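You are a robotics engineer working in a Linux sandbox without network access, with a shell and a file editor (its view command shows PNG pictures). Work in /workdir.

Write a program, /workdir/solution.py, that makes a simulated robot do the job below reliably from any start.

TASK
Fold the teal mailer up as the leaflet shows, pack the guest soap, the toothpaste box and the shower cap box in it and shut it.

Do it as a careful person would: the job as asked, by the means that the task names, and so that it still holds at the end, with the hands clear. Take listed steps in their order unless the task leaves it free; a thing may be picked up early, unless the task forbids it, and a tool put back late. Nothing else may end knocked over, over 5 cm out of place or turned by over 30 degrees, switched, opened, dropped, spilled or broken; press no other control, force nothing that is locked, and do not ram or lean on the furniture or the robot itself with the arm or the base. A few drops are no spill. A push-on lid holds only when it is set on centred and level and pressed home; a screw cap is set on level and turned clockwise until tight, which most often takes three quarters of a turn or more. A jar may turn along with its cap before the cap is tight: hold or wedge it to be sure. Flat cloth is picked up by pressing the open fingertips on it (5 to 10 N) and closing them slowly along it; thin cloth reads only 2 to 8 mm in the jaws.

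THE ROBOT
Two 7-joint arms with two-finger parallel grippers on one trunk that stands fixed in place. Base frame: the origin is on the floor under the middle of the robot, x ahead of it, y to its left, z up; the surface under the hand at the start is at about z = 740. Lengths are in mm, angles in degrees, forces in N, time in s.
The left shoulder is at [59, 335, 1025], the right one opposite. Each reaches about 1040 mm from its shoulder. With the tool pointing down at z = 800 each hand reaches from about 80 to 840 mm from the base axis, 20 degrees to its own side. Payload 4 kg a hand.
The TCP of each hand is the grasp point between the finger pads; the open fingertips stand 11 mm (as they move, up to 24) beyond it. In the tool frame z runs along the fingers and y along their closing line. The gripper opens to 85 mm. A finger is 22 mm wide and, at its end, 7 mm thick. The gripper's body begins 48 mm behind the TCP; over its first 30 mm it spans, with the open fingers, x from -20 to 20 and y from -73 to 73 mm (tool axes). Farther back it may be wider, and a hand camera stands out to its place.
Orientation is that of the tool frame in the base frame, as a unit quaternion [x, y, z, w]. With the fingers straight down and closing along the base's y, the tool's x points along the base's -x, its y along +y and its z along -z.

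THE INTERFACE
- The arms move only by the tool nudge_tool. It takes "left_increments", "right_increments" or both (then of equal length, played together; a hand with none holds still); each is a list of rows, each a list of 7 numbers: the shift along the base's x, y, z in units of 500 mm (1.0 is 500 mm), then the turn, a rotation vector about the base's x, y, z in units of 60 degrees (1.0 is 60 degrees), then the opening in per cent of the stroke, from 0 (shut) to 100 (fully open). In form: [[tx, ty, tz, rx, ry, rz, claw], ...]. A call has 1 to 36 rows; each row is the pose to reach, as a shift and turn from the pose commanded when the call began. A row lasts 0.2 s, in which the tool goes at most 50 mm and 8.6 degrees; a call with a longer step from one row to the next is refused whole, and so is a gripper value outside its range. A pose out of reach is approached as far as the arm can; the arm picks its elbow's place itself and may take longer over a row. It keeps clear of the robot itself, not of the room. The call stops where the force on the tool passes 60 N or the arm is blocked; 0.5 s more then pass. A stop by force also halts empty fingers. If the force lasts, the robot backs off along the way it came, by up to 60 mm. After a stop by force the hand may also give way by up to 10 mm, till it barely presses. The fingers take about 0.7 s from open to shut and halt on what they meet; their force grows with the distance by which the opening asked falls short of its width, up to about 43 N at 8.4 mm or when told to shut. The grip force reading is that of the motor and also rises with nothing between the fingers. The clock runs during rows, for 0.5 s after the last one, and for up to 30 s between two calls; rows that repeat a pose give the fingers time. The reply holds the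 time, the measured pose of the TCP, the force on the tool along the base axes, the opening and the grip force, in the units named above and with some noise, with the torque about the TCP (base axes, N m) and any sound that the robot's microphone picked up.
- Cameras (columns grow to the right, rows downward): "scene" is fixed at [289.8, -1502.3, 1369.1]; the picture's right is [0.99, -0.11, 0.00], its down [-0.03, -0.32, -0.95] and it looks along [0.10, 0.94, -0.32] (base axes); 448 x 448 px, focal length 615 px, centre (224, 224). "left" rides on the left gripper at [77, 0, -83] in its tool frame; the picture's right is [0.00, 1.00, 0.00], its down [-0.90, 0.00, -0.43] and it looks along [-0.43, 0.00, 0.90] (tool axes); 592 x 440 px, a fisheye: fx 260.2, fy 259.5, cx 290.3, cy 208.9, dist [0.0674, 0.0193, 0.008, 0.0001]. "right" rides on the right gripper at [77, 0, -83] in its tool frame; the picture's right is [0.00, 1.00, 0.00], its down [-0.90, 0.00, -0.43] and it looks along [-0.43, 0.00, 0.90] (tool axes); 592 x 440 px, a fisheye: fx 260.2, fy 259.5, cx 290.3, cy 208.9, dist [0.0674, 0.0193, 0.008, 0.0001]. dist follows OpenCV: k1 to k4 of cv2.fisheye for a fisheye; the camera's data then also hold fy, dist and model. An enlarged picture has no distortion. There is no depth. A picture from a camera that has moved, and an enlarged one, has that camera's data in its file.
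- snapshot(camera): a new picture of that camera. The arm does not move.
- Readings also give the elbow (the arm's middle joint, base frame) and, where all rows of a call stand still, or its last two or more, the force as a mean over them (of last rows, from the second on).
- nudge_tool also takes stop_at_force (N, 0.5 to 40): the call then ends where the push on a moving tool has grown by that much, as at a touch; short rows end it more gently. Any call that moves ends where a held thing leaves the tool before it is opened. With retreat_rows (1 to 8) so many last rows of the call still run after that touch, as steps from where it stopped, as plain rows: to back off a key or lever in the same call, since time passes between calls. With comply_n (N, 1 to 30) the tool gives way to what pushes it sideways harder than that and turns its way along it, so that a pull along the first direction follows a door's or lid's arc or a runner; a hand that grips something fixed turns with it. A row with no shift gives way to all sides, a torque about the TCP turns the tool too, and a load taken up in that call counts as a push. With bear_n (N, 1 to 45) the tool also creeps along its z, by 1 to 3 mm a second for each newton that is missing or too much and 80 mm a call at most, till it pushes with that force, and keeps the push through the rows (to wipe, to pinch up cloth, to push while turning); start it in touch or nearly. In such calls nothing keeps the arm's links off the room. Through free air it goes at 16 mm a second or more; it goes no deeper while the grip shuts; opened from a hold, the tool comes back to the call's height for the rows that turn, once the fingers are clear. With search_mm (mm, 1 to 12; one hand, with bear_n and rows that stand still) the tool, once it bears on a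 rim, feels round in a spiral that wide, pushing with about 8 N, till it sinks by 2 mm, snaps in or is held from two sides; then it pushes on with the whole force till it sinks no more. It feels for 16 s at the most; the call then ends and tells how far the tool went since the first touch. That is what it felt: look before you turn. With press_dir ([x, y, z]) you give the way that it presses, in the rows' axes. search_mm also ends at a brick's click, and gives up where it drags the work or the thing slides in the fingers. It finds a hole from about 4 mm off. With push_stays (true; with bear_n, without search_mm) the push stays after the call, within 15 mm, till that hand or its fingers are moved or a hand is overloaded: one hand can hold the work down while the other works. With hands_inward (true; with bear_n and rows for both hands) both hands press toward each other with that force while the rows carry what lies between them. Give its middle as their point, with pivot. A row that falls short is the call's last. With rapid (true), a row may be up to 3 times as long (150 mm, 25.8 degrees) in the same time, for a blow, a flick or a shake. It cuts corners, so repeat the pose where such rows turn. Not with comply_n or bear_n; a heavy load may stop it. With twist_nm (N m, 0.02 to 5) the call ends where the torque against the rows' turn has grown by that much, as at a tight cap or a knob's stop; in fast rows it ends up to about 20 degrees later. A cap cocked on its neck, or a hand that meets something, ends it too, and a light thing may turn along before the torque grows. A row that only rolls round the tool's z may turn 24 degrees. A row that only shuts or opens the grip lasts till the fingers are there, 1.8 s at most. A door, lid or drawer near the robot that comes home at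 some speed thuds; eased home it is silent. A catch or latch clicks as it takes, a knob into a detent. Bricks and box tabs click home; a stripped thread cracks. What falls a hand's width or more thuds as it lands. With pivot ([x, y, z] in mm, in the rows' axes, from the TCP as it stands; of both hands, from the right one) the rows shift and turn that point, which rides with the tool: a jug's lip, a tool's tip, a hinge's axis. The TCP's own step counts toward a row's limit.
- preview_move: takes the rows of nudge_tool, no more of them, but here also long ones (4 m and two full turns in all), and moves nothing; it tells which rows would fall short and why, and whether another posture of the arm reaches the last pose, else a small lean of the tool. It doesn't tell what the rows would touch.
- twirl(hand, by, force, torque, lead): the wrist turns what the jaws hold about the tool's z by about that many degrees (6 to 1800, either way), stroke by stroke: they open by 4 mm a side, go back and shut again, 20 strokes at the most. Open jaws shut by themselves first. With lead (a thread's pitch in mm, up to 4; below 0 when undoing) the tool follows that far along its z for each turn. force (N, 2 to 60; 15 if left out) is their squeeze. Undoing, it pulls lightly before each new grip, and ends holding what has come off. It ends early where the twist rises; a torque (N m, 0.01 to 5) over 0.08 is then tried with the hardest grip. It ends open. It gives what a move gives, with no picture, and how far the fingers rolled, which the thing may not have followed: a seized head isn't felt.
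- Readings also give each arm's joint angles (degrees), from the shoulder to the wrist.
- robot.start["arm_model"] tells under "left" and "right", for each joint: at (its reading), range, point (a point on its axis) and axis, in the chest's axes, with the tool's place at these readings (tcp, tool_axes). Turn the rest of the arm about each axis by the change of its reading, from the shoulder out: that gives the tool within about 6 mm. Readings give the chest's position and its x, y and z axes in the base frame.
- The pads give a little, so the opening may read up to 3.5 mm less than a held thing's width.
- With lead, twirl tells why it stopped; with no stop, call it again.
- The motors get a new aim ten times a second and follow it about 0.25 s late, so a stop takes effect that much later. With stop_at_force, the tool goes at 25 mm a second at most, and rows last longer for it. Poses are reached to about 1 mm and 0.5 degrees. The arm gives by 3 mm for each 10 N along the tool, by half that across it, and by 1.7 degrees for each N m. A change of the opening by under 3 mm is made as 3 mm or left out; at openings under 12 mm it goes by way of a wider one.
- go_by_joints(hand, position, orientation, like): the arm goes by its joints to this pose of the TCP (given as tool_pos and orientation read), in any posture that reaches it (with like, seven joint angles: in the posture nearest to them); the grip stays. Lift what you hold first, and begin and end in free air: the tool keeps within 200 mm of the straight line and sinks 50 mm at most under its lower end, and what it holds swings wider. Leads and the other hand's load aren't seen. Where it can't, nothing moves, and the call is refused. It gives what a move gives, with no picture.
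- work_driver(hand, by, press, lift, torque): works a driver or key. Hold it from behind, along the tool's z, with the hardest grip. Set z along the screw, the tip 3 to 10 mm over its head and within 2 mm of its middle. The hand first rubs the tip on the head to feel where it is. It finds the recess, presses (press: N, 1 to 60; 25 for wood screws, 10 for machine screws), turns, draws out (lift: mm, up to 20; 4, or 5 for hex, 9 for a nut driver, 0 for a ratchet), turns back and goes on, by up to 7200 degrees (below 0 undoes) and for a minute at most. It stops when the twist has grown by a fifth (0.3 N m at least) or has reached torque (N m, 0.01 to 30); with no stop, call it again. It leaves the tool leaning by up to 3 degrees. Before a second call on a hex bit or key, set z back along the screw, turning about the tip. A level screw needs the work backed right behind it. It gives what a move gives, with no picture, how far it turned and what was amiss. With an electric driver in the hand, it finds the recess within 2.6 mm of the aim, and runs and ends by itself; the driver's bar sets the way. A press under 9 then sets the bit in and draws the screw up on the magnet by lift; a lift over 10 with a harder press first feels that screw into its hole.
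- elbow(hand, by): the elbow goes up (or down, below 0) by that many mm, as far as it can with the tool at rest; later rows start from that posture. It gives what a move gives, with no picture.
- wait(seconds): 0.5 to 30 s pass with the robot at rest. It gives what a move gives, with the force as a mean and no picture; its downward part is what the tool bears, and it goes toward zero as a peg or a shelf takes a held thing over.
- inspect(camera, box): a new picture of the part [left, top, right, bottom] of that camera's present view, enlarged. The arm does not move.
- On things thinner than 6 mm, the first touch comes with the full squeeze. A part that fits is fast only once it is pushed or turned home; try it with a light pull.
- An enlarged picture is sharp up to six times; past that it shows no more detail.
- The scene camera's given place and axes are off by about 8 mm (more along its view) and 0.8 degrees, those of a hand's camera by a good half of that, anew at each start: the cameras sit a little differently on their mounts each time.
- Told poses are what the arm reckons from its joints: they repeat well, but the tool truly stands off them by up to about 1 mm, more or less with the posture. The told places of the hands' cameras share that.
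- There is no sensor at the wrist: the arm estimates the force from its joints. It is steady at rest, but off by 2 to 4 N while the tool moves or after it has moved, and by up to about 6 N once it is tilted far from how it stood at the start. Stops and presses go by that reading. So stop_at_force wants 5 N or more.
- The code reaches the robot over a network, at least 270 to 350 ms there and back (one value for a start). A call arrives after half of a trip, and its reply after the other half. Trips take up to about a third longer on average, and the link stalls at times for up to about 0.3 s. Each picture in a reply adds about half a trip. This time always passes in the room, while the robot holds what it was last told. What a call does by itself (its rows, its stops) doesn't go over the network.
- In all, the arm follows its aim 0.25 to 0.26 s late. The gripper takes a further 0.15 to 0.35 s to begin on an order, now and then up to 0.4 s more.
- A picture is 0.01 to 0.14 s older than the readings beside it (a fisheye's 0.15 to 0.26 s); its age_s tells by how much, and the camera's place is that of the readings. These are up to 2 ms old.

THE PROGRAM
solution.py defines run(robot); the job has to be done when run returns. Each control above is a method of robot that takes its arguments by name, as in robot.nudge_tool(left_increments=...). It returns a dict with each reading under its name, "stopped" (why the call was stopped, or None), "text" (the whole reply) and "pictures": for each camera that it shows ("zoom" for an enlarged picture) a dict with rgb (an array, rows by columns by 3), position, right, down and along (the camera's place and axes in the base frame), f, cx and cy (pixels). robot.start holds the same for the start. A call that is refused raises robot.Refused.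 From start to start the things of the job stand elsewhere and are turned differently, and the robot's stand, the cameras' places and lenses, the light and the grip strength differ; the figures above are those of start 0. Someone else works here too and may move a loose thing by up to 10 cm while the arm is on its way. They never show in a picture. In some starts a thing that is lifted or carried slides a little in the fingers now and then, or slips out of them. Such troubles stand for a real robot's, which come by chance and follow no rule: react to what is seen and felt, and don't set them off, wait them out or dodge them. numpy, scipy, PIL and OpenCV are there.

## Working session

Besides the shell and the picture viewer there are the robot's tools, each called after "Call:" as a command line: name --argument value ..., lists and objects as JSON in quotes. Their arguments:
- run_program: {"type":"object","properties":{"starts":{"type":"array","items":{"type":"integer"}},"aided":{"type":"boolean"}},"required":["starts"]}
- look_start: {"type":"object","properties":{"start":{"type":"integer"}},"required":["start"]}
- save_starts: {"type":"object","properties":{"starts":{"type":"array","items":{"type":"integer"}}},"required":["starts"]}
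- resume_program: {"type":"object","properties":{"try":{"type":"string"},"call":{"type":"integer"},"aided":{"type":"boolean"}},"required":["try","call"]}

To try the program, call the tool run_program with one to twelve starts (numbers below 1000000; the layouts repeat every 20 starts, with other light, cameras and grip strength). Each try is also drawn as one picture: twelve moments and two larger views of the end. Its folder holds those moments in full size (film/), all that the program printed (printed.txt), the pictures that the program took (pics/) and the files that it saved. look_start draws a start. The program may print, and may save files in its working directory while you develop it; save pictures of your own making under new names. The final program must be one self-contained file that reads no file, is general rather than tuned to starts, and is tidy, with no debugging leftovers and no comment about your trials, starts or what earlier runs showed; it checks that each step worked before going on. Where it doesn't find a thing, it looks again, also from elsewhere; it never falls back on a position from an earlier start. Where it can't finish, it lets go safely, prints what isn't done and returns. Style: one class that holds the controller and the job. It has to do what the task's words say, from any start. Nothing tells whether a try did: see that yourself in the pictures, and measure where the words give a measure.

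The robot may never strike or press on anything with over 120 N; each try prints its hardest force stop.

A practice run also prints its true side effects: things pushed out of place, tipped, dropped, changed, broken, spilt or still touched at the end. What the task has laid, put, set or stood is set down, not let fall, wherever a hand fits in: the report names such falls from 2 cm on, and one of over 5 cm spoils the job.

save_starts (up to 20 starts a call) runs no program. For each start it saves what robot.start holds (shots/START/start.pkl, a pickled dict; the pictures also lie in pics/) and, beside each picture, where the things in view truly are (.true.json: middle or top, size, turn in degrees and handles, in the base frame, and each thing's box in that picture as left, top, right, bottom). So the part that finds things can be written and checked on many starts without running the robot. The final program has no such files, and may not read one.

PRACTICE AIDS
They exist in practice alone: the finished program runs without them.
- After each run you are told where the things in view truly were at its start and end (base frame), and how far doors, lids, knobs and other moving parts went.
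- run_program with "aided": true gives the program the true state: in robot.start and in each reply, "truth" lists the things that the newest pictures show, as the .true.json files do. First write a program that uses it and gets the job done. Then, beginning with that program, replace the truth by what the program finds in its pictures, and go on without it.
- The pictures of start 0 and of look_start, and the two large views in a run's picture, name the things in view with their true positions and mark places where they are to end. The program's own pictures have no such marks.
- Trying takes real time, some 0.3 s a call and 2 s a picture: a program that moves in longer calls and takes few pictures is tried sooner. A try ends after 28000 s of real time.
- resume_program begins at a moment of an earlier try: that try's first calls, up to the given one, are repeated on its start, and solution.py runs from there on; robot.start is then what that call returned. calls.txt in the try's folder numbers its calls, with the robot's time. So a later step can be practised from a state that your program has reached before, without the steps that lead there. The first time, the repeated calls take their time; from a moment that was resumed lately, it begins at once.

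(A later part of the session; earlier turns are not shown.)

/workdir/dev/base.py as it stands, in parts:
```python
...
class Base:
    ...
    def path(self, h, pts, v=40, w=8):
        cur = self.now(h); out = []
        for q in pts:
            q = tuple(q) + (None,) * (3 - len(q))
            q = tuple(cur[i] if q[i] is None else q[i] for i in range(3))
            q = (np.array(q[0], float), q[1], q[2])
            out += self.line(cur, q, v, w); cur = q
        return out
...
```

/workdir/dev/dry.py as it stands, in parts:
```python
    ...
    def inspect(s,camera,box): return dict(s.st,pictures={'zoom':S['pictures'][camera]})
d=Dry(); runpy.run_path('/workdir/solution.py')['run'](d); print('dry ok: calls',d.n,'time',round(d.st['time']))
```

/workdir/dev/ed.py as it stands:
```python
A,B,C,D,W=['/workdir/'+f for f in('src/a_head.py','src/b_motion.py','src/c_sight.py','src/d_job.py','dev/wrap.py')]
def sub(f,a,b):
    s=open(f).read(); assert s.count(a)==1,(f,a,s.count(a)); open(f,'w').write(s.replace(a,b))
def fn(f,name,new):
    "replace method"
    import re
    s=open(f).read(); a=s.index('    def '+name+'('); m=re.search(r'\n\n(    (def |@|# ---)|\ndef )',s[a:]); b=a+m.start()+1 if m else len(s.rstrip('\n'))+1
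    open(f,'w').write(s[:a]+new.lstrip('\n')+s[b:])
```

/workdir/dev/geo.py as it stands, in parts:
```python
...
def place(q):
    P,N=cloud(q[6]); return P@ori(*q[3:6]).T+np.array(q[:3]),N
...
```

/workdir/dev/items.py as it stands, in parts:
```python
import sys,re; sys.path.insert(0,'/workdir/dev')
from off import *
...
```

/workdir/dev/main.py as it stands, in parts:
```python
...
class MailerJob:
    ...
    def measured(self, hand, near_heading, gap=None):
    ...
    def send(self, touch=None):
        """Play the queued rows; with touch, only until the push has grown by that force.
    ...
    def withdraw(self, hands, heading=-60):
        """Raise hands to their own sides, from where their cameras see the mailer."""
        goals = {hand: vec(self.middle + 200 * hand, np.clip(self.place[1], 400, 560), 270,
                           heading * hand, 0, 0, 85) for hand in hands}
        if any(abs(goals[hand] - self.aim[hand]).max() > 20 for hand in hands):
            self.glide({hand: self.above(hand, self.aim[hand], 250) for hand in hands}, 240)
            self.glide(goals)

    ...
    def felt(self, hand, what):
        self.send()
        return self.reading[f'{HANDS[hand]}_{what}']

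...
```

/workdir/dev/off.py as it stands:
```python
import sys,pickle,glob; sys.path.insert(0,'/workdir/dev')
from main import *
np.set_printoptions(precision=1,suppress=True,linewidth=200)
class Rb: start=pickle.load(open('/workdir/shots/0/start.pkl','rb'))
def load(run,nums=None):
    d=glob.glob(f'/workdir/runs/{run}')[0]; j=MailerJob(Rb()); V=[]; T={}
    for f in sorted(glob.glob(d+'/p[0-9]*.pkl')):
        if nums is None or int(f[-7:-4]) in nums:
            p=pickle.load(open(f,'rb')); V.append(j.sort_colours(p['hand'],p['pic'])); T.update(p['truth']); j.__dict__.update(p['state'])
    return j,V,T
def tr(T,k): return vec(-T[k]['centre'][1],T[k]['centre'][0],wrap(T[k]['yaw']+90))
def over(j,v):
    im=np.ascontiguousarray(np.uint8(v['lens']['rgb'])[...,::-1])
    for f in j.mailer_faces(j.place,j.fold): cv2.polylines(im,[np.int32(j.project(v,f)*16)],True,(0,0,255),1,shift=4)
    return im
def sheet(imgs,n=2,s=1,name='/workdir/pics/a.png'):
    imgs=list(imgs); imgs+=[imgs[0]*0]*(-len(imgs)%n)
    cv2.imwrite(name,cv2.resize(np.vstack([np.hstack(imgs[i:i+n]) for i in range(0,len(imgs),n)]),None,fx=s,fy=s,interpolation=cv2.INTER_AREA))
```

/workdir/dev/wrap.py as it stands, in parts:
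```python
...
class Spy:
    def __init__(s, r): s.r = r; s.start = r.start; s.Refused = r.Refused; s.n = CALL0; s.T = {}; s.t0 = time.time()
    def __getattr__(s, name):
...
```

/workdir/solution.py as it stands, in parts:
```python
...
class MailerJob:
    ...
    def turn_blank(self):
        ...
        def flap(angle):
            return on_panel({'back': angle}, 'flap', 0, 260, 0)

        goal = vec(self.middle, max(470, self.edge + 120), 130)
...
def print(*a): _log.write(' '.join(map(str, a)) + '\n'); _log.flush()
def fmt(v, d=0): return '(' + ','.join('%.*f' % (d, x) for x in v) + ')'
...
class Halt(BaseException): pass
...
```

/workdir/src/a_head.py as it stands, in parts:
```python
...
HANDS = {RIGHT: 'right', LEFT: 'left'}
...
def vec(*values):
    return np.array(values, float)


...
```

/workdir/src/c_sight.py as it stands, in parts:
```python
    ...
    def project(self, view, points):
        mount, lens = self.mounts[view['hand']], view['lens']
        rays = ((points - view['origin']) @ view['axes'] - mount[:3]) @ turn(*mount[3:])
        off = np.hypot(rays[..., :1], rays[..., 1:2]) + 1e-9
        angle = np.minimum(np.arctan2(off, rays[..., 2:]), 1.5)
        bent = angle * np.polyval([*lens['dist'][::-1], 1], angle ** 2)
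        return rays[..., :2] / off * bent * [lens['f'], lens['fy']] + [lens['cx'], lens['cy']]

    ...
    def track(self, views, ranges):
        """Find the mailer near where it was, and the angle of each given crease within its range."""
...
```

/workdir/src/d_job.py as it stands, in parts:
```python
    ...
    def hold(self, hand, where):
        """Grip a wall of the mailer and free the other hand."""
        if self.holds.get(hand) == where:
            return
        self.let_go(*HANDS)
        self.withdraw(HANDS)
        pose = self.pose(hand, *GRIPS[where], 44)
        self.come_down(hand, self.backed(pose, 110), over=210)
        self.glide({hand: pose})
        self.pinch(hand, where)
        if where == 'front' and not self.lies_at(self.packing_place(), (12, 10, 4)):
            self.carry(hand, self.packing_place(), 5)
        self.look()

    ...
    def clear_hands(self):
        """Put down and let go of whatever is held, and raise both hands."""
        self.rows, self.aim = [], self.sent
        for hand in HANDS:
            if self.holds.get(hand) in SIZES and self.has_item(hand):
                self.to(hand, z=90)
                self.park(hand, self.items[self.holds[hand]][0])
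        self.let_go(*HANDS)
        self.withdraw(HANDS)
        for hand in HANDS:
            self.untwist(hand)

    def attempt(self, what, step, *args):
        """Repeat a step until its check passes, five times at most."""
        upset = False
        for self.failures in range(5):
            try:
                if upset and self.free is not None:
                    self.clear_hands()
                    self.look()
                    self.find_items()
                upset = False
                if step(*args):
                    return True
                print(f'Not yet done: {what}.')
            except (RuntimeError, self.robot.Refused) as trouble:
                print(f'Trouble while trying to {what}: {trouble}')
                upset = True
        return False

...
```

```bash
cd /workdir; sed -n '201,207p' runs/045_start7/calls.txt; grep -A8 '!204' runs/045_start7/log.txt | cut -c1-170 | head -5; grep -h "out of reach" runs/04[01]*/log.txt | cut -c1-170 | head -4
```

```text
201 575.0 s snapshot
202 579.6 s nudge_tool
203 581.6 s nudge_tool
204 584.3 s nudge_tool
205 585.3 s nudge_tool
206 586.3 s nudge_tool
207 587.4 s nudge_tool
   !204 right hand out of reach, approached as far as the arm can: row 8 (row 8: the arm would meet the other arm; short by 28.0 mm and 0.0 degrees)
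   !205 right hand out of reach, approached as far as the arm can: row 1 (row 1: the arm would meet the other arm; short by 18.0 mm and 0.0 degrees)
   !206 right hand out of reach, approached as far as the arm can: row 1 (row 1: the arm would meet the other arm; short by 19.0 mm and 0.0 degrees)
   !207 right hand out of reach, approached as far as the arm can: row 1 (row 1: the arm would meet the other arm; short by 19.0 mm and 0.0 degrees)
   !208 right hand out of reach, approached as far as the arm can: row 1 (row 1: the arm would meet the other arm; short by 19.0 mm and 0.0 degrees)
   !186 right hand out of reach, approached as far as the arm can: row 11 (row 11: joint 6 at its end (1 is at the shoulder); short by 15.0 mm and 0.0 degrees
   !205 right hand out of reach, approached as far as the arm can: row 12 (row 12: joint 6 at its end (1 is at the shoulder); short by 9.0 mm and 1.0 degrees)
```

View /workdir/runs/045_start7/film.png

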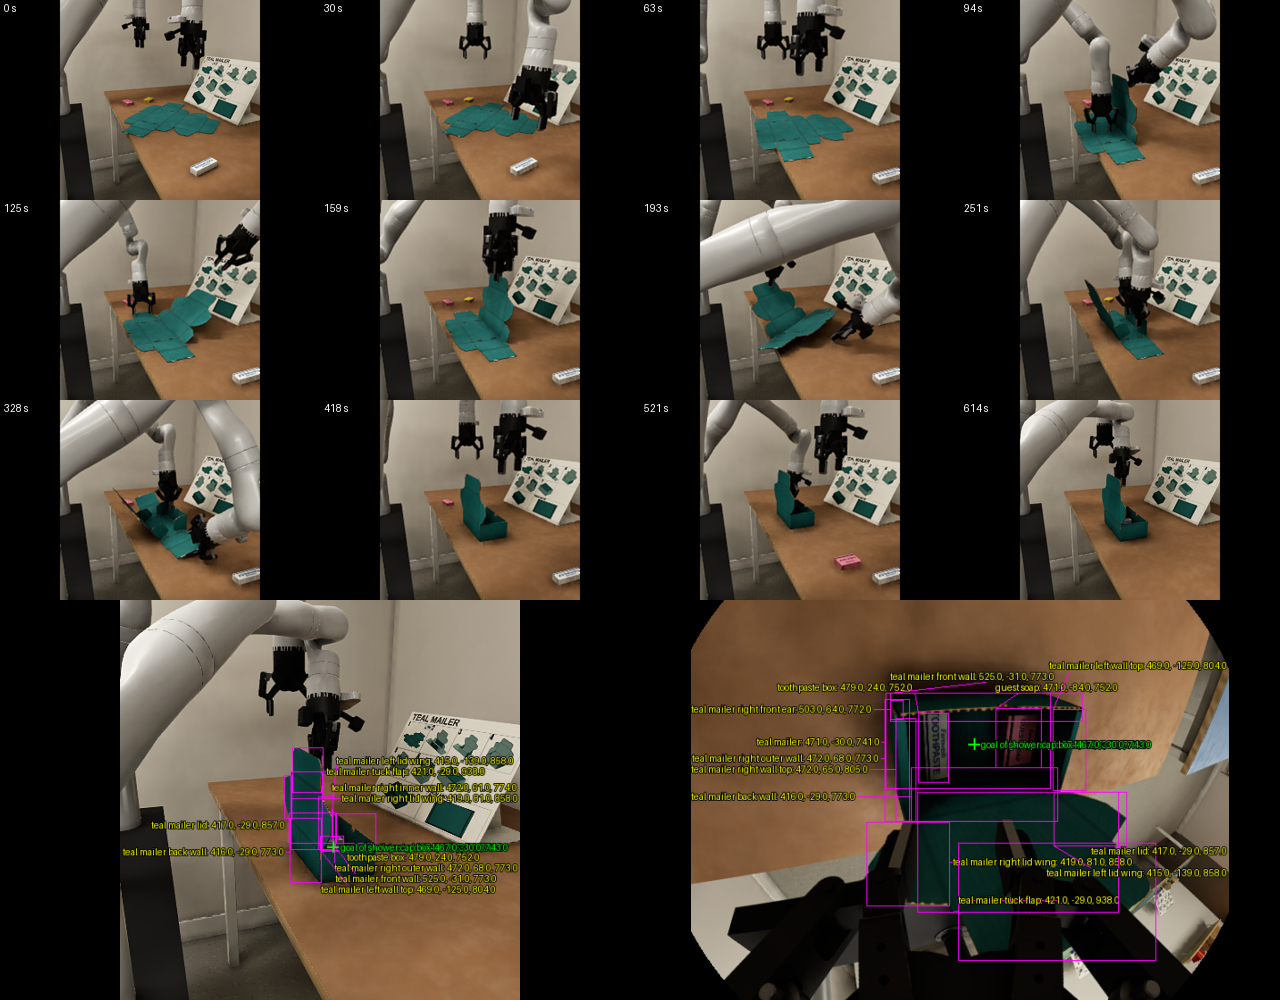

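```bash
cd /workdir && dev/mk say=1 from=041_start7:13 last=13 drop=to:-58:85:-20 && python3 - <<'E'
s=open('/workdir/solution.py').read()
s=s.replace("""            return o
        return call""","""            if name == 'nudge_tool' and 'meet the other' in o['text']:
                for h in ('left', 'right'): print(h, fmt(o[h+'_tool_pos']), fmt(o[h+'_elbow']), fmt(o[h+'_joint angles']), o[h+'_width'])
                for h in ('left', 'right'):
                    if h+'_increments' in k: print(h, len(k[h+'_increments']), [fmt(np.array(r[:3])*500) for r in k[h+'_increments'][6::3]])
                up = [[0, 0, .06*i, 0, 0, 0, 40] for i in (1, 2, 3)]; still = [[0, 0, 0, 0, 0, 0, 100]]*3
                for tag, kk in (('R only', dict(right_increments=up)), ('both still', dict(right_increments=up, left_increments=still)), ('both, L in at end', dict(right_increments=up, left_increments=still[:2]+[[0, -.12, 0, 0, 0, 0, 100]]))):
                    print(tag, s.r.preview_move(**kk)['text'][:250].replace('\\n', ' '))
                raise Halt('meet')
            return o
        return call""")
open('/workdir/solution.py','w').write(s)
E
```

```text
resume runs/041_start7 call 140
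```

Call:
resume_program --try "041_start7" --call 140 --aided true

```text
start 7: the program ran to its end; ended at 477 s after 15 calls; force stops 0; side effects: gb paste was dropped, not set down; toothpaste box was let fall 8 cm into its place; picture: runs/046_start7/film.png
truly, at the start (base frame, mm): teal mailer middle [504.0, 117.0, 741.0], turned -138.0 degrees; guest soap middle [411.0, 361.0, 749.0], turned 101.0 degrees; teal mailer inside top [506.0, 114.0, 743.0], turned -138.0 degrees; toothpaste box middle [472.0, -327.0, 749.0], turned -165.0 degrees; shower cap box middle [541.0, 372.0, 748.0], turned 41.0 degrees; teal mailer right lid wing middle [535.0, -84.0, 741.0], turned to 0.0 degrees (shut 90.0, open 0.0); teal mailer right back ear middle [471.0, -25.0, 741.0], turned to 0.0 degrees (shut 90.0, open 0.0); teal mailer lid middle [617.0, -10.0, 741.0], turned to -0.0 degrees (shut 90.0, open 0.0); teal mailer tuck flap middle [671.0, -71.0, 741.0], turned to -0.0 degrees (shut 90.0, open 0.0); teal mailer back wall middle [561.0, 53.0, 741.0], turned to -0.0 degrees (shut 90.0, open 0.0); teal mailer right outer wall middle [407.0, 30.0, 741.0], turned to -0.0 degrees (shut 90.0, open 0.0); teal mailer right wall top middle [381.0, 7.0, 741.0], turned to 0.0 degrees (shut 90.0, open 0.0); teal mailer right inner wall middle [355.0, -16.0, 741.0], turned to 0.0 degrees (shut 90.0, open 0.0); teal mailer left front ear middle [536.0, 259.0, 741.0], turned to -0.0 degrees (shut 90.0, open 0.0); teal mailer left lid wing middle [700.0, 63.0, 741.0], turned to 0.0 degrees (shut 90.0, open 0.0); teal mailer left back ear middle [649.0, 133.0, 741.0], turned to 0.0 degrees (shut 90.0, open 0.0)
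truly, at the end (base frame, mm): teal mailer middle [467.0, -29.0, 741.0], turned 90.0 degrees; guest soap middle [470.0, -79.0, 752.0], turned -178.0 degrees; teal mailer inside top [463.0, -29.0, 743.0], turned 90.0 degrees; toothpaste box middle [475.0, 22.0, 752.0], turned -180.0 degrees; shower cap box middle [541.0, 372.0, 748.0], turned 41.0 degrees; teal mailer right lid wing middle [413.0, 81.0, 858.0], turned to 0.0 degrees (shut 90.0, open 0.0); teal mailer right wall top middle [466.0, 66.0, 804.0], turned to 92.0 degrees (shut 90.0, open 0.0); teal mailer lid middle [414.0, -30.0, 857.0], turned to 2.8 degrees (shut 90.0, open 0.0); teal mailer tuck flap middle [417.0, -30.0, 938.0], turned to 1.4 degrees (shut 90.0, open 0.0); teal mailer right inner wall middle [466.0, 62.0, 773.0], turned to 87.3 degrees (shut 90.0, open 0.0); teal mailer right outer wall middle [466.0, 69.0, 773.0], turned to 89.6 degrees (shut 90.0, open 0.0); teal mailer right front ear middle [497.0, 66.0, 772.0], turned to 89.8 degrees (shut 90.0, open 0.0); teal mailer front wall middle [522.0, -29.0, 773.0], turned to 89.3 degrees (shut 90.0, open 0.0); teal mailer back wall middle [412.0, -30.0, 773.0], turned to 89.3 degrees (shut 90.0, open 0.0); teal mailer left wall top middle [468.0, -125.0, 804.0], turned to 93.0 degrees (shut 90.0, open 0.0); teal mailer left lid wing middle [414.0, -140.0, 858.0], turned to 0.1 degrees (shut 90.0, open 0.0)
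truly, parts that move: teal mailer right lid wing turns from 90 (shut) to 0 (open) degrees: 0 at the start, 0 to 0 on the way, 0 at the end; teal mailer right back ear turns from 90 (shut) to 0 (open) degrees: 0 at the start, 0 to 89.9 on the way, 89.9 at the end; teal mailer lid turns from 90 (shut) to 0 (open) degrees: -0 at the start, -0 to 2.8 on the way, 2.8 at the end; teal mailer tuck flap turns from 90 (shut) to 0 (open) degrees: -0 at the start, -0 to 1.4 on the way, 1.4 at the end; teal mailer back wall turns from 90 (shut) to 0 (open) degrees: -0 at the start, -0 to 89.3 on the way, 89.3 at the end; teal mailer right outer wall turns from 90 (shut) to 0 (open) degrees: -0 at the start, -0 to 89.6 on the way, 89.6 at the end; teal mailer right wall top turns from 90 (shut) to 0 (open) degrees: 0 at the start, 0 to 92 on the way, 92 at the end; teal mailer right inner wall turns from 90 (shut) to 0 (open) degrees: 0 at the start, 0 to 87.3 on the way, 87.3 at the end
```

```bash
cd /workdir; tail -n +5 runs/046_start7/log.txt | head -30 | cut -c1-260
```

```text
  look #148  (32,466,180) mis0.010  err(2.4,-0.7,-0.1)
  slip 8 true 3
Trouble while trying to pack the toothpaste box: injected drop
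   !152 right hand out of reach, approached as far as the arm can: row 7 (row 7: the arm would meet the other arm; short by 20.0 mm and 0.0 degrees)
left (467,230,1021) (176,119,1370) (64,34,83,93,-34,83,-38) 85.2
right (481,49,889) (311,-69,1240) (47,59,3,42,6,98,-45) 41.9
left 20 ['(0,0,-0)', '(0,0,-0)', '(-0,-18,-0)', '(-1,-36,-0)', '(-1,-54,-0)']
right 20 ['(9,22,60)', '(5,26,163)', '(1,-61,168)', '(-3,-149,171)', '(-7,-235,173)']
R only right hand would fall short: row 3 (row 3: the arm would meet the other arm; short by 6.0 mm and 0.0 degrees; no clear posture reaches the last pose from here; it does with the tool turned by [15.0, 0.0, -2.0] degrees about the base axes)
both still right hand would fall short: row 3 (row 3: the arm would meet the other arm; short by 6.0 mm and 0.0 degrees; no clear posture reaches the last pose from here; it does with the tool turned by [15.0, 0.0, -2.0] degrees about the base axes)
both, L in at end left hand would fall short: row 3 (row 3: the arm would meet the other arm; short by 59.0 mm and 0.0 degrees; no clear posture reaches the last pose from here) right hand would fall short: row 3 (row 3: the arm would meet the other arm; short
HALT meet
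END #152 t=473 real=20 03:52:03
```

```bash
cd /workdir && cat > /tmp/e.py <<'E'
import sys; sys.path.insert(0,'/workdir/dev')
from ed import *
fn(B,'untwist','''
    def untwist(self):
        """Bring raised arms that have turned over, or whose elbow has strayed, back to their usual posture."""
        for hand, name in HANDS.items():
            joints = self.felt(hand, 'joint angles')
            if self.aim[hand][2] > 240 and (min(joints[1], joints[5]) < 0 or abs(joints[2]) > 50):
                pose = self.measured(hand, self.aim[hand][3], self.aim[hand][6])
                self.reading = self.robot.go_by_joints(
                    hand=name, position=list(self.reading[name + '_tool_pos']),
                    orientation=list(self.reading[name + '_orientation']),
                    like=[15, 25, -10, 85, 5, 75, hand * pose[3] - 20])
                self.aim = self.sent = {**self.sent, hand: pose}
''')
sub(D,'''        self.rows, self.aim = [], self.sent
        for hand in HANDS:
''','''        self.rows, self.aim = [], self.sent
        self.untwist()
        for hand in HANDS:
''')
sub(D,'''        self.withdraw(HANDS)
        for hand in HANDS:
            self.untwist(hand)
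''','''        self.withdraw(HANDS)
        self.send()
''')
sub(D,'''                upset = False
                if step(*args):''','''                upset = False
                self.untwist()
                if step(*args):''')
sub(W,"""            return o
        return call""","""            if name == 'go_by_joints': h = k['hand']; print('  reset', h[0], fmt(s.last[h+'_joint angles']), '->', fmt(o[h+'_joint angles'][:3]), 'dt%.0f' % (o['time']-s.last['time']), o['stopped'] or '')
            if 'left_joint angles' in o: s.last = o
            return o
        return call""")
sub(W,"s.T = {}; s.t0","s.T = {}; s.last = r.start; s.t0")
E
python3 /tmp/e.py && dev/mk
```

```text
(no output)
```

Call:
run_program --starts '[9,10,11,14]' --aided true

```text
start 9: the program ran to its end; ended at 631 s after 190 calls; force stops 0; side effects: none; picture: runs/047_start9/film.png
truly, at the start (base frame, mm): teal mailer middle [401.0, -63.0, 741.0], turned -121.0 degrees; guest soap middle [548.0, 254.0, 749.0], turned 45.0 degrees; teal mailer inside top [404.0, -65.0, 743.0], turned -121.0 degrees; toothpaste box middle [441.0, -486.0, 749.0], turned -68.0 degrees; shower cap box middle [309.0, 205.0, 748.0], turned -104.0 degrees; teal mailer left front ear middle [390.0, 82.0, 741.0], turned to -0.0 degrees (shut 90.0, open 0.0); teal mailer left inner wall middle [504.0, 107.0, 741.0], turned to 0.0 degrees (shut 90.0, open 0.0); teal mailer left wall top middle [486.0, 78.0, 741.0], turned to 0.0 degrees (shut 90.0, open 0.0); teal mailer right back ear middle [412.0, -209.0, 741.0], turned to 0.0 degrees (shut 90.0, open 0.0); teal mailer left outer wall middle [468.0, 48.0, 741.0], turned to -0.0 degrees (shut 90.0, open 0.0); teal mailer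 right outer wall middle [333.0, -175.0, 741.0], turned to -0.0 degrees (shut 90.0, open 0.0); teal mailer right lid wing middle [490.0, -246.0, 741.0], turned to 0.0 degrees (shut 90.0, open 0.0); teal mailer back wall middle [475.0, -108.0, 741.0], turned to -0.0 degrees (shut 90.0, open 0.0); teal mailer right wall top middle [315.0, -204.0, 741.0], turned to 0.0 degrees (shut 90.0, open 0.0); teal mailer right inner wall middle [298.0, -234.0, 741.0], turned to 0.0 degrees (shut 90.0, open 0.0); teal mailer lid middle [547.0, -152.0, 741.0], turned to -0.0 degrees (shut 90.0, open 0.0)
truly, at the end (base frame, mm): teal mailer left wall top middle [477.0, -125.0, 804.0], turned to 91.8 degrees (shut 90.0, open 0.0); teal mailer right wall top middle [469.0, 66.0, 804.0], turned to 92.5 degrees (shut 90.0, open 0.0); teal mailer left outer wall middle [477.0, -128.0, 773.0], turned to 89.6 degrees (shut 90.0, open 0.0); teal mailer right outer wall middle [469.0, 69.0, 773.0], turned to 89.6 degrees (shut 90.0, open 0.0); teal mailer left lid wing middle [475.0, -113.0, 779.0], turned to 98.1 degrees (shut 90.0, open 0.0); teal mailer right lid wing middle [468.0, 54.0, 779.0], turned to 98.2 degrees (shut 90.0, open 0.0); teal mailer left inner wall middle [476.0, -121.0, 773.0], turned to 87.6 degrees (shut 90.0, open 0.0); teal mailer right inner wall middle [469.0, 62.0, 773.0], turned to 86.8 degrees (shut 90.0, open 0.0); teal mailer lid middle [473.0, -30.0, 802.0], turned to 91.3 degrees (shut 90.0, open 0.0); teal mailer back wall middle [419.0, -32.0, 773.0], turned to 91.2 degrees (shut 90.0, open 0.0); teal mailer front wall middle [528.0, -27.0, 773.0], turned to 89.2 degrees (shut 90.0, open 0.0); mailer leaflet middle [849.0, -200.0, 873.0], turned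 -88.0 degrees
truly, parts that move: teal mailer left front ear turns from 90 (shut) to 0 (open) degrees: -0 at the start, -22.9 to 93 on the way, 89.5 at the end; teal mailer left inner wall turns from 90 (shut) to 0 (open) degrees: 0 at the start, 0 to 110.7 on the way, 87.6 at the end; teal mailer left wall top turns from 90 (shut) to 0 (open) degrees: 0 at the start, -0.3 to 93 on the way, 91.8 at the end; teal mailer right back ear turns from 90 (shut) to 0 (open) degrees: 0 at the start, -1 to 161.3 on the way, 89.5 at the end; teal mailer left outer wall turns from 90 (shut) to 0 (open) degrees: -0 at the start, -0 to 90 on the way, 89.6 at the end; teal mailer right outer wall turns from 90 (shut) to 0 (open) degrees: -0 at the start, -0 to 89.9 on the way, 89.6 at the end; teal mailer right lid wing turns from 90 (shut) to 0 (open) degrees: 0 at the start, 0 to 168.6 on the way, 98.2 at the end; teal mailer back wall turns from 90 (shut) to 0 (open) degrees: -0 at the start, -0.6 to 91.2 on the way, 91.2 at the end

start 10: the program ran to its end; ended at 668 s after 202 calls; force stops 0; side effects: none; picture: runs/047_start10/film.png
truly, at the start (base frame, mm): teal mailer middle [387.0, -71.0, 741.0], turned -116.0 degrees; guest soap middle [460.0, 340.0, 749.0], turned -97.0 degrees; teal mailer inside top [391.0, -73.0, 743.0], turned -116.0 degrees; toothpaste box middle [455.0, -340.0, 749.0], turned -6.0 degrees; shower cap box middle [403.0, 241.0, 748.0], turned 56.0 degrees; teal mailer right lid wing middle [494.0, -244.0, 741.0], turned to 0.0 degrees (shut 90.0, open 0.0); teal mailer lid middle [541.0, -145.0, 741.0], turned to -0.0 degrees (shut 90.0, open 0.0); teal mailer tuck flap middle [614.0, -180.0, 741.0], turned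 to -0.0 degrees (shut 90.0, open 0.0); teal mailer right back ear middle [412.0, -215.0, 741.0], turned to 0.0 degrees (shut 90.0, open 0.0); teal mailer left inner wall middle [474.0, 109.0, 741.0], turned to 0.0 degrees (shut 90.0, open 0.0); teal mailer back wall middle [465.0, -108.0, 741.0], turned to -0.0 degrees (shut 90.0, open 0.0); teal mailer left wall top middle [459.0, 78.0, 741.0], turned to 0.0 degrees (shut 90.0, open 0.0); teal mailer left outer wall middle [444.0, 46.0, 741.0], turned to -0.0 degrees (shut 90.0, open 0.0); teal mailer right outer wall middle [331.0, -188.0, 741.0], turned to -0.0 degrees (shut 90.0, open 0.0); teal mailer right wall top middle [316.0, -220.0, 741.0], turned to 0.0 degrees (shut 90.0, open 0.0); teal mailer left front ear middle [363.0, 73.0, 741.0], turned to -0.0 degrees (shut 90.0, open 0.0)
truly, at the end (base frame, mm): teal mailer left wall top middle [467.0, -126.0, 804.0], turned to 91.7 degrees (shut 90.0, open 0.0); teal mailer right wall top middle [471.0, 64.0, 804.0], turned to 92.8 degrees (shut 90.0, open 0.0); teal mailer left outer wall middle [466.0, -130.0, 773.0], turned to 89.6 degrees (shut 90.0, open 0.0); teal mailer left lid wing middle [466.0, -115.0, 779.0], turned to 98.8 degrees (shut 90.0, open 0.0); teal mailer right outer wall middle [471.0, 67.0, 773.0], turned to 89.6 degrees (shut 90.0, open 0.0); teal mailer right lid wing middle [469.0, 51.0, 779.0], turned to 100.6 degrees (shut 90.0, open 0.0); teal mailer left inner wall middle [467.0, -123.0, 773.0], turned to 87.6 degrees (shut 90.0, open 0.0); teal mailer right inner wall middle [470.0, 60.0, 773.0], turned to 86.6 degrees (shut 90.0, open 0.0); teal mailer lid middle [468.0, -31.0, 802.0], turned to 91.3 degrees (shut 90.0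, open 0.0); teal mailer back wall middle [415.0, -30.0, 773.0], turned to 91.2 degrees (shut 90.0, open 0.0); teal mailer front wall middle [523.0, -32.0, 773.0], turned to 89.2 degrees (shut 90.0, open 0.0); teal mailer tuck flap middle [520.0, -32.0, 772.0], turned to 88.3 degrees (shut 90.0, open 0.0); mailer leaflet middle [828.0, -111.0, 873.0], turned -101.0 degrees
truly, parts that move: teal mailer right lid wing turns from 90 (shut) to 0 (open) degrees: 0 at the start, 0 to 172 on the way, 100.6 at the end; teal mailer lid turns from 90 (shut) to 0 (open) degrees: -0 at the start, -0.6 to 91.3 on the way, 91.3 at the end; teal mailer tuck flap turns from 90 (shut) to 0 (open) degrees: -0 at the start, -0 to 133.1 on the way, 88.3 at the end; teal mailer right back ear turns from 90 (shut) to 0 (open) degrees: 0 at the start, -1 to 164.1 on the way, 89.5 at the end; teal mailer left inner wall turns from 90 (shut) to 0 (open) degrees: 0 at the start, 0 to 109.6 on the way, 87.6 at the end; teal mailer back wall turns from 90 (shut) to 0 (open) degrees: -0 at the start, -0.6 to 91.2 on the way, 91.2 at the end; teal mailer left wall top turns from 90 (shut) to 0 (open) degrees: 0 at the start, -0.3 to 98.5 on the way, 91.7 at the end; teal mailer left outer wall turns from 90 (shut) to 0 (open) degrees: -0 at the start, -0 to 90.3 on the way, 89.6 at the end

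start 11: the program ran to its end; ended at 675 s after 230 calls; force stops 0; side effects: none; picture: runs/047_start11/film.png
truly, at the start (base frame, mm): teal mailer middle [598.0, 11.0, 741.0], turned -147.0 degrees; guest soap middle [452.0, 350.0, 749.0], turned -111.0 degrees; teal mailer inside top [600.0, 8.0, 743.0], turned -147.0 degrees; toothpaste box middle [529.0, -385.0, 749.0], turned 50.0 degrees; shower cap box middle [541.0, 230.0, 748.0], turned -4.0 degrees; teal mailer front wall middle [551.0, 83.0, 741.0], turned to 0.0 degrees (shut 90.0, open 0.0); teal mailer left front ear middle [651.0, 147.0, 741.0], turned to -0.0 degrees (shut 90.0, open 0.0); teal mailer right back ear middle [545.0, -125.0, 741.0], turned to 0.0 degrees (shut 90.0, open 0.0); teal mailer right lid wing middle [600.0, -192.0, 741.0], turned to 0.0 degrees (shut 90.0, open 0.0); teal mailer right inner wall middle [432.0, -99.0, 741.0], turned to 0.0 degrees (shut 90.0, open 0.0); teal mailer right front ear middle [452.0, 16.0, 741.0], turned to -0.0 degrees (shut 90.0, open 0.0); teal mailer right wall top middle [461.0, -80.0, 741.0], turned to 0.0 degrees (shut 90.0, open 0.0); teal mailer right outer wall middle [490.0, -61.0, 741.0], turned to -0.0 degrees (shut 90.0, open 0.0); teal mailer left outer wall middle [707.0, 83.0, 741.0], turned to -0.0 degrees (shut 90.0, open 0.0); teal mailer lid middle [692.0, -131.0, 741.0], turned to -0.0 degrees (shut 90.0, open 0.0); teal mailer left wall top middle [736.0, 102.0, 741.0], turned to 0.0 degrees (shut 90.0, open 0.0)
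truly, at the end (base frame, mm): teal mailer right wall top middle [475.0, 69.0, 804.0], turned to 90.5 degrees (shut 90.0, open 0.0); teal mailer left wall top middle [481.0, -121.0, 804.0], turned to 91.9 degrees (shut 90.0, open 0.0); teal mailer right outer wall middle [475.0, 72.0, 773.0], turned to 89.6 degrees (shut 90.0, open 0.0); teal mailer right lid wing middle [474.0, 57.0, 779.0], turned to 98.4 degrees (shut 90.0, open 0.0); teal mailer right inner wall middle [475.0, 65.0, 773.0], turned to 88.8 degrees (shut 90.0, open 0.0); teal mailer left outer wall middle [481.0, -125.0, 773.0], turned to 89.6 degrees (shut 90.0, open 0.0); teal mailer left lid wing middle [480.0, -110.0, 779.0], turned to 98.3 degrees (shut 90.0, open 0.0); teal mailer left inner wall middle [481.0, -118.0, 773.0], turned to 87.5 degrees (shut 90.0, open 0.0); teal mailer lid middle [478.0, -26.0, 802.0], turned to 91.3 degrees (shut 90.0, open 0.0); teal mailer front wall middle [533.0, -24.0, 773.0], turned to 89.2 degrees (shut 90.0, open 0.0); teal mailer back wall middle [424.0, -28.0, 773.0], turned to 91.2 degrees (shut 90.0, open 0.0)
truly, parts that move: teal mailer front wall turns from 90 (shut) to 0 (open) degrees: 0 at the start, -3.4 to 144.9 on the way, 89.2 at the end; teal mailer left front ear turns from 90 (shut) to 0 (open) degrees: -0 at the start, -23.1 to 94.2 on the way, 89.5 at the end; teal mailer right back ear turns from 90 (shut) to 0 (open) degrees: 0 at the start, -1 to 160.6 on the way, 89.5 at the end; teal mailer right lid wing turns from 90 (shut) to 0 (open) degrees: 0 at the start, 0 to 168.2 on the way, 98.4 at the end; teal mailer right inner wall turns from 90 (shut) to 0 (open) degrees: 0 at the start, 0 to 109.4 on the way, 88.8 at the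 end; teal mailer right front ear turns from 90 (shut) to 0 (open) degrees: -0 at the start, -23.1 to 91.4 on the way, 89.5 at the end; teal mailer right wall top turns from 90 (shut) to 0 (open) degrees: 0 at the start, 0 to 92.4 on the way, 90.5 at the end; teal mailer right outer wall turns from 90 (shut) to 0 (open) degrees: -0 at the start, -0 to 89.9 on the way, 89.6 at the end

start 14: the program ran to its end; ended at 641 s after 184 calls; force stops 0; side effects: none; picture: runs/047_start14/film.png
truly, at the start (base frame, mm): teal mailer middle [534.0, 108.0, 741.0], turned -147.0 degrees; guest soap middle [438.0, 382.0, 749.0], turned 129.0 degrees; teal mailer inside top [536.0, 104.0, 743.0], turned -147.0 degrees; toothpaste box middle [453.0, -207.0, 749.0], turned -94.0 degrees; shower cap box middle [706.0, 404.0, 748.0], turned -133.0 degrees; teal mailer right inner wall middle [366.0, 0.0, 741.0], turned to 0.0 degrees (shut 90.0, open 0.0); teal mailer right wall top middle [395.0, 19.0, 741.0], turned to 0.0 degrees (shut 90.0, open 0.0); teal mailer right outer wall middle [424.0, 37.0, 741.0], turned to -0.0 degrees (shut 90.0, open 0.0); teal mailer right back ear middle [479.0, -28.0, 741.0], turned to 0.0 degrees (shut 90.0, open 0.0); teal mailer right front ear middle [388.0, 115.0, 741.0], turned to -0.0 degrees (shut 90.0, open 0.0); teal mailer right lid wing middle [533.0, -96.0, 741.0], turned to 0.0 degrees (shut 90.0, open 0.0); teal mailer back wall middle [580.0, 35.0, 741.0], turned to -0.0 degrees (shut 90.0, open 0.0); teal mailer left front ear middle [588.0, 243.0, 741.0], turned to -0.0 degrees (shut 90.0, open 0.0); teal mailer lid middle [626.0, -36.0, 741.0], turned to -0.0 degrees (shut 90.0, open 0.0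); teal mailer front wall middle [487.0, 180.0, 741.0], turned to 0.0 degrees (shut 90.0, open 0.0); teal mailer tuck flap middle [669.0, -104.0, 741.0], turned to -0.0 degrees (shut 90.0, open 0.0)
truly, at the end (base frame, mm): teal mailer left wall top middle [476.0, -125.0, 804.0], turned to 91.5 degrees (shut 90.0, open 0.0); teal mailer right wall top middle [471.0, 66.0, 804.0], turned to 91.9 degrees (shut 90.0, open 0.0); teal mailer left outer wall middle [476.0, -128.0, 773.0], turned to 89.6 degrees (shut 90.0, open 0.0); teal mailer right outer wall middle [471.0, 69.0, 773.0], turned to 89.6 degrees (shut 90.0, open 0.0); teal mailer left lid wing middle [474.0, -113.0, 779.0], turned to 99.1 degrees (shut 90.0, open 0.0); teal mailer right lid wing middle [471.0, 54.0, 779.0], turned to 98.3 degrees (shut 90.0, open 0.0); teal mailer left inner wall middle [476.0, -121.0, 773.0], turned to 87.8 degrees (shut 90.0, open 0.0); teal mailer right inner wall middle [471.0, 62.0, 773.0], turned to 87.4 degrees (shut 90.0, open 0.0); teal mailer lid middle [473.0, -29.0, 802.0], turned to 91.3 degrees (shut 90.0, open 0.0); teal mailer back wall middle [420.0, -31.0, 773.0], turned to 91.2 degrees (shut 90.0, open 0.0); teal mailer front wall middle [528.0, -28.0, 773.0], turned to 89.2 degrees (shut 90.0, open 0.0)
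truly, parts that move: teal mailer right inner wall turns from 90 (shut) to 0 (open) degrees: 0 at the start, 0 to 109.4 on the way, 87.4 at the end; teal mailer right wall top turns from 90 (shut) to 0 (open) degrees: 0 at the start, 0 to 96.3 on the way, 91.9 at the end; teal mailer right outer wall turns from 90 (shut) to 0 (open) degrees: -0 at the start, -0 to 89.9 on the way, 89.6 at the end; teal mailer right back ear turns from 90 (shut) to 0 (open) degrees: 0 at the start, -1 to 162.4 on the way, 89.5 at the end; teal mailer right front ear turns from 90 (shut) to 0 (open) degrees: -0 at the start, -27.9 to 92.4 on the way, 89.5 at the end; teal mailer right lid wing turns from 90 (shut) to 0 (open) degrees: 0 at the start, -0.2 to 168.3 on the way, 98.3 at the end; teal mailer back wall turns from 90 (shut) to 0 (open) degrees: -0 at the start, -0.5 to 91.2 on the way, 91.2 at the end; teal mailer left front ear turns from 90 (shut) to 0 (open) degrees: -0 at the start, -27.9 to 91 on the way, 89.5 at the end
```

```bash
cd /workdir; dev/sm 047; for s in 9 10 11 14; do echo "-- $s"; awk '/^STEP/{k=$2} /reset|^ +\?/{print k":"$0}' runs/047_start$s/log.txt | sed -E 's/  +/ /g' | cut -c1-100 | head -12; done
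```

```text
== runs/047_start10
14: pack the shower cap box: stopped in row 4 (left hand): the held thing left the tool; the commanded pose is now the measured on
14: item #162 soap (81,463,90) ON SIDE err(-1.0,1.0,0.0) z3/0
14: item #162 toothpaste (-18,458,96) ON SIDE err(6.5,1.0,9.0) z3/0
18: The mailer is packed and shut.
18: END #202 t=666 real=770 04:06:01
== runs/047_start11
1: make room for folding: the grip on the toothpaste box missed
18: !180 right (row 11: joint 6 at its end ; short by 8.0 mm and 0.0 degrees)
18: Not yet done: shut the lid.
18: !191 right (row 7: joint 6 at its end ; short by 7.0 mm and 2.0 degrees)
18: !192 right (row 1: joint 6 at its end ; short by 10.0 mm and 4.0 degrees)
18: !193 right (row 1: joint 6 at its end ; short by 11.0 mm and 4.0 degrees)
18: !194 right (row 1: joint 6 at its end ; short by 11.0 mm and 4.0 degrees)
18: !195 right (row 1: joint 6 at its end ; short by 11.0 mm and 4.0 degrees)
== runs/047_start14
18: The mailer is packed and shut.
18: END #184 t=640 real=743 04:05:34
== runs/047_start9
18: !182 right (row 11: joint 6 at its end ; short by 5.0 mm and 0.0 degrees)
18: The mailer is packed and shut.
18: END #190 t=630 real=783 04:06:14
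-- 9
0: reset r (-21,19,-58,89,16,82,142) -> (10,11,-14) dt3 
7: reset r (57,25,64,92,-23,77,-50) -> (9,17,-7) dt5 
8: reset l (67,34,77,89,-33,84,-48) -> (15,20,-9) dt6 
18: ?182 right elbow (394,-236,1263) q (17,56,-9,30,-2,118,-21)
-- 10
0: reset r (-23,34,-54,82,28,78,148) -> (5,24,-5) dt3 
2: reset r (69,12,64,104,-11,71,-62) -> (-0,9,-19) dt6 
2: ?43 right elbow (432,-507,1113) q (-24,78,-47,70,-9,56,101)
2: ?45 right elbow (391,-543,1174) q (-32,70,-50,75,-9,62,98)
3: ?56 right elbow (378,-561,1175) q (-35,70,-64,67,2,71,84)
5: ?68 right elbow (417,-542,1095) q (-30,81,-64,71,24,73,110)
5: ?69 right elbow (417,-538,1102) q (-29,80,-63,77,24,68,107)
5: ?70 right elbow (390,-574,1118) q (-35,78,-66,105,28,36,102)
8: reset l (64,28,65,90,-26,79,-56) -> (15,19,-9) dt5 
12: reset r (54,21,56,94,-18,75,-54) -> (8,16,-8) dt5 
-- 11
0: reset r (-23,33,-62,83,29,82,140) -> (11,20,-5) dt3 
2: ?45 right elbow (474,-366,1094) q (-4,81,1,39,-54,85,112)
7: reset r (60,28,71,93,-27,79,-46) -> (8,17,-7) dt5 
8: reset l (67,32,74,90,-31,82,-50) -> (15,19,-9) dt5 
18: ?180 right elbow (397,-237,1258) q (16,56,-11,29,-0,118,-22)
18: ?191 right elbow (363,-245,1304) q (17,49,-12,48,-6,118,-107)
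18: ?192 right elbow (377,-269,1294) q (12,50,-26,47,1,117,-113)
18: ?193 right elbow (376,-270,1296) q (12,50,-26,48,1,117,-113)
18: ?194 right elbow (376,-270,1296) q (12,50,-26,48,1,117,-113)
18: ?195 right elbow (379,-268,1292) q (12,51,-26,47,1,118,-114)
18: ?196 right elbow (379,-268,1292) q (12,51,-26,47,1,118,-114)
18: ?202 right elbow (377,-268,1295) q (12,50,-25,47,1,118,-112)
-- 14
2: reset r (44,31,54,80,-25,81,-50) -> (9,25,-4) dt5 
2: ?38 right elbow (444,-482,1104) q (-21,80,-41,58,-14,64,103)
5: ?62 right elbow (421,-521,1127) q (-27,77,-54,71,14,71,118)
5: ?64 right elbow (394,-550,1157) q (-32,72,-59,105,14,33,115)
6: reset l (58,24,54,89,-20,76,-62) -> (15,20,-9) dt5 
11: reset l (64,28,65,90,-26,79,-56) -> (15,19,-9) dt6 
12: reset r (55,22,58,94,-19,75,-54) -> (9,16,-6) dt5 
```

```bash
cd /workdir; rm -rf dev/src_047; cp -r src dev/src_047; dev/lg 11 1 1 | head -14 | cut -c1-120; dev/lg 11 15 18 100 | grep -v '^ ?\|row 1: joint 6' | cut -c1-150
```

```text
== runs/047_start11 04:08
STEP 1 make room for folding #13 t=16 real=14
 item #15 cap (-232,542,86) err(-2.0,0.5,-0.5) z-1/0
 item #17 cap (-231,542,86) err(-1.0,1.0,-0.5) z-1/0
 item #23 cap (-353,560,92) err(-1.0,0.0,1.5) z-1/0
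 item #25 toothpaste (386,530,140) err(0.6,0.5,0.1) z0/0
 item #27 toothpaste (387,528,140) err(1.5,-0.8,0.2) z0/0
Trouble while trying to make room for folding: the grip on the toothpaste box missed
 look #33 (-13,598,-56) err(-1.7,0.1,0.7)
 item #33 soap (-352,449,159) err(-1.6,-2.8,-0.4) z0/0
 item #33 cap (-354,560,92) err(-2.5,0.0,1.5) z-1/0
 item #33 toothpaste (446,477,140) err(3.1,-0.7,0.2) z0/0
 look #35 (-13,598,-56) err(-1.7,0.3,0.7)
 item #35 soap (-352,450,160) err(-1.6,-1.8,1.1) z0/0
== runs/047_start11 04:08
STEP 15 fold the tuck flap #163 t=521 real=611
 look #165 (29,469,181) err(-0.6,1.0,-0.1)
 look #168 (28,469,182) err(-1.7,-0.5,1.4) flap=77/73
STEP 16 fold the first lid wing #168 t=542 real=641
 look #172 (28,469,182) err(-1.4,-0.7,1.0) flap=77/73 w-=98/97
STEP 17 fold the other lid wing #172 t=563 real=677
 look #175 (28,469,181) err(0.8,0.3,-0.9) flap=77/73 w-=98/97
 look #179 (28,468,181) err(1.3,-1.5,-1.5) flap=77/73 w-=98/97
STEP 18 shut the lid #179 t=596 real=716
 !180 right hand out of reach, approached as far as the arm can: row 11 (row 11: joint 6 at its end (1 is at the shoulder); short by 8.0 mm and 0.0 de
 look #183 (27,469,182) err(0.0,0.3,-0.1) flap=77/77 w+=99/97 w-=98/97
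 look #188 (26,479,182) err(0.0,0.9,-0.1) w+=98/97 w-=98/97
Not yet done: shut the lid.
 look #190 (26,479,182) err(-0.0,1.0,-0.0) w+=98/97 w-=98/97
 !191 right hand out of reach, approached as far as the arm can: row 7 (row 7: joint 6 at its end (1 is at the shoulder); short by 7.0 mm and 2.0 degr
Trouble while trying to shut the lid: a pose is out of reach
 look #199 (26,479,182) err(0.1,1.2,0.0) w+=98/97 w-=98/97
 item #199 soap None
 item #199 cap None
 item #199 toothpaste None
 look #201 (26,479,182) err(0.1,1.2,-0.0) w+=98/97 w-=98/97
 !202 right hand out of reach, approached as far as the arm can: row 7 (row 7: joint 6 at its end (1 is at the shoulder); short by 8.0 mm and 3.0 degr
Trouble while trying to shut the lid: a pose is out of reach
 look #210 (26,479,182) err(0.2,1.2,-0.0) w+=98/97 w-=98/97
 item #210 soap None
 item #210 cap None
 item #210 toothpaste None
 look #212 (26,479,182) err(0.1,1.0,0.3) w+=98/97 w-=98/97
 !213 right hand out of reach, approached as far as the arm can: row 7 (row 7: joint 6 at its end (1 is at the shoulder); short by 6.0 mm and 2.0 degr
Trouble while trying to shut the lid: a pose is out of reach
 look #221 (26,479,182) err(0.0,1.2,0.0) w+=98/97 w-=98/97
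 item #221 soap None
 item #221 cap None
 item #221 toothpaste None
 look #223 (26,479,182) err(0.1,1.2,0.0) w+=98/97 w-=98/97
 !224 right hand out of reach, approached as far as the arm can: row 8 (row 8: joint 6 at its end (1 is at the shoulder); short by 16.0 mm and 6.0 deg
Trouble while trying to shut the lid: a pose is out of reach
Not done: shut the lid
END #230 t=675 real=771 04:06:01
```

```bash
cd /workdir && cat > /tmp/a.py <<'E'
import sys; sys.path.insert(0,'dev')
from off import *
for n in (183,187,188,189,190,198,199,200,222,223):
    p=pickle.load(open(f'runs/047_start11/p{n}.pkl','rb')); T=p['truth']; f=p['state']['fold']
    print(n,[T.get('teal mailer '+k,{}).get('now') for k in ('lid','tuck flap','back wall','front wall')],'est',np.round([f['lid'],f['flap'],f['back']],1))
ims=[]
j,V,T=load('047_start11',[189,190])
for v in V:
    c=j.project(v,vec(*j.place[:2],30)).astype(int)
    for x in (np.uint8(v['lens']['rgb'])[...,::-1],over(j,v)): ims.append(cv2.resize(np.pad(x,((90,90),(90,90),(0,0)))[c[1]:c[1]+180,c[0]:c[0]+180],None,fx=1.8,fy=1.8,interpolation=cv2.INTER_CUBIC))
sheet(ims,4)
for d in sorted(glob.glob('runs/04[0127]*')):
    fs=sorted(glob.glob(d+'/p[0-9]*.pkl'))[-2:]
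    j,V,T=load(d[5:],[int(f[-7:-4]) for f in fs])
    if T.get('teal mailer lid',{}).get('now',0)<80: continue
    j.fold.update(lid=90,flap=90); j.track(V,{'lid':(0,90)}); print(d[5:],'%.1f'%j.fold['lid'],end=' | ')
E
python3 /tmp/a.py
```

```text
183 [-0.7, 76.7, None, None] est [ 0.5 73.2 90. ]
187 [None, None, None, None] est [90 90 90]
188 [None, None, None, None] est [90 90 90]
189 [None, None, None, None] est [84. 90. 90.]
190 [None, None, None, None] est [84. 90. 90.]
198 [None, None, None, None] est [90 90 90]
199 [None, None, None, None] est [90 90 90]
200 [None, None, None, None] est [90 90 90]
222 [None, None, None, None] est [90 90 90]
223 [None, None, None, None] est [90 90 90]
```

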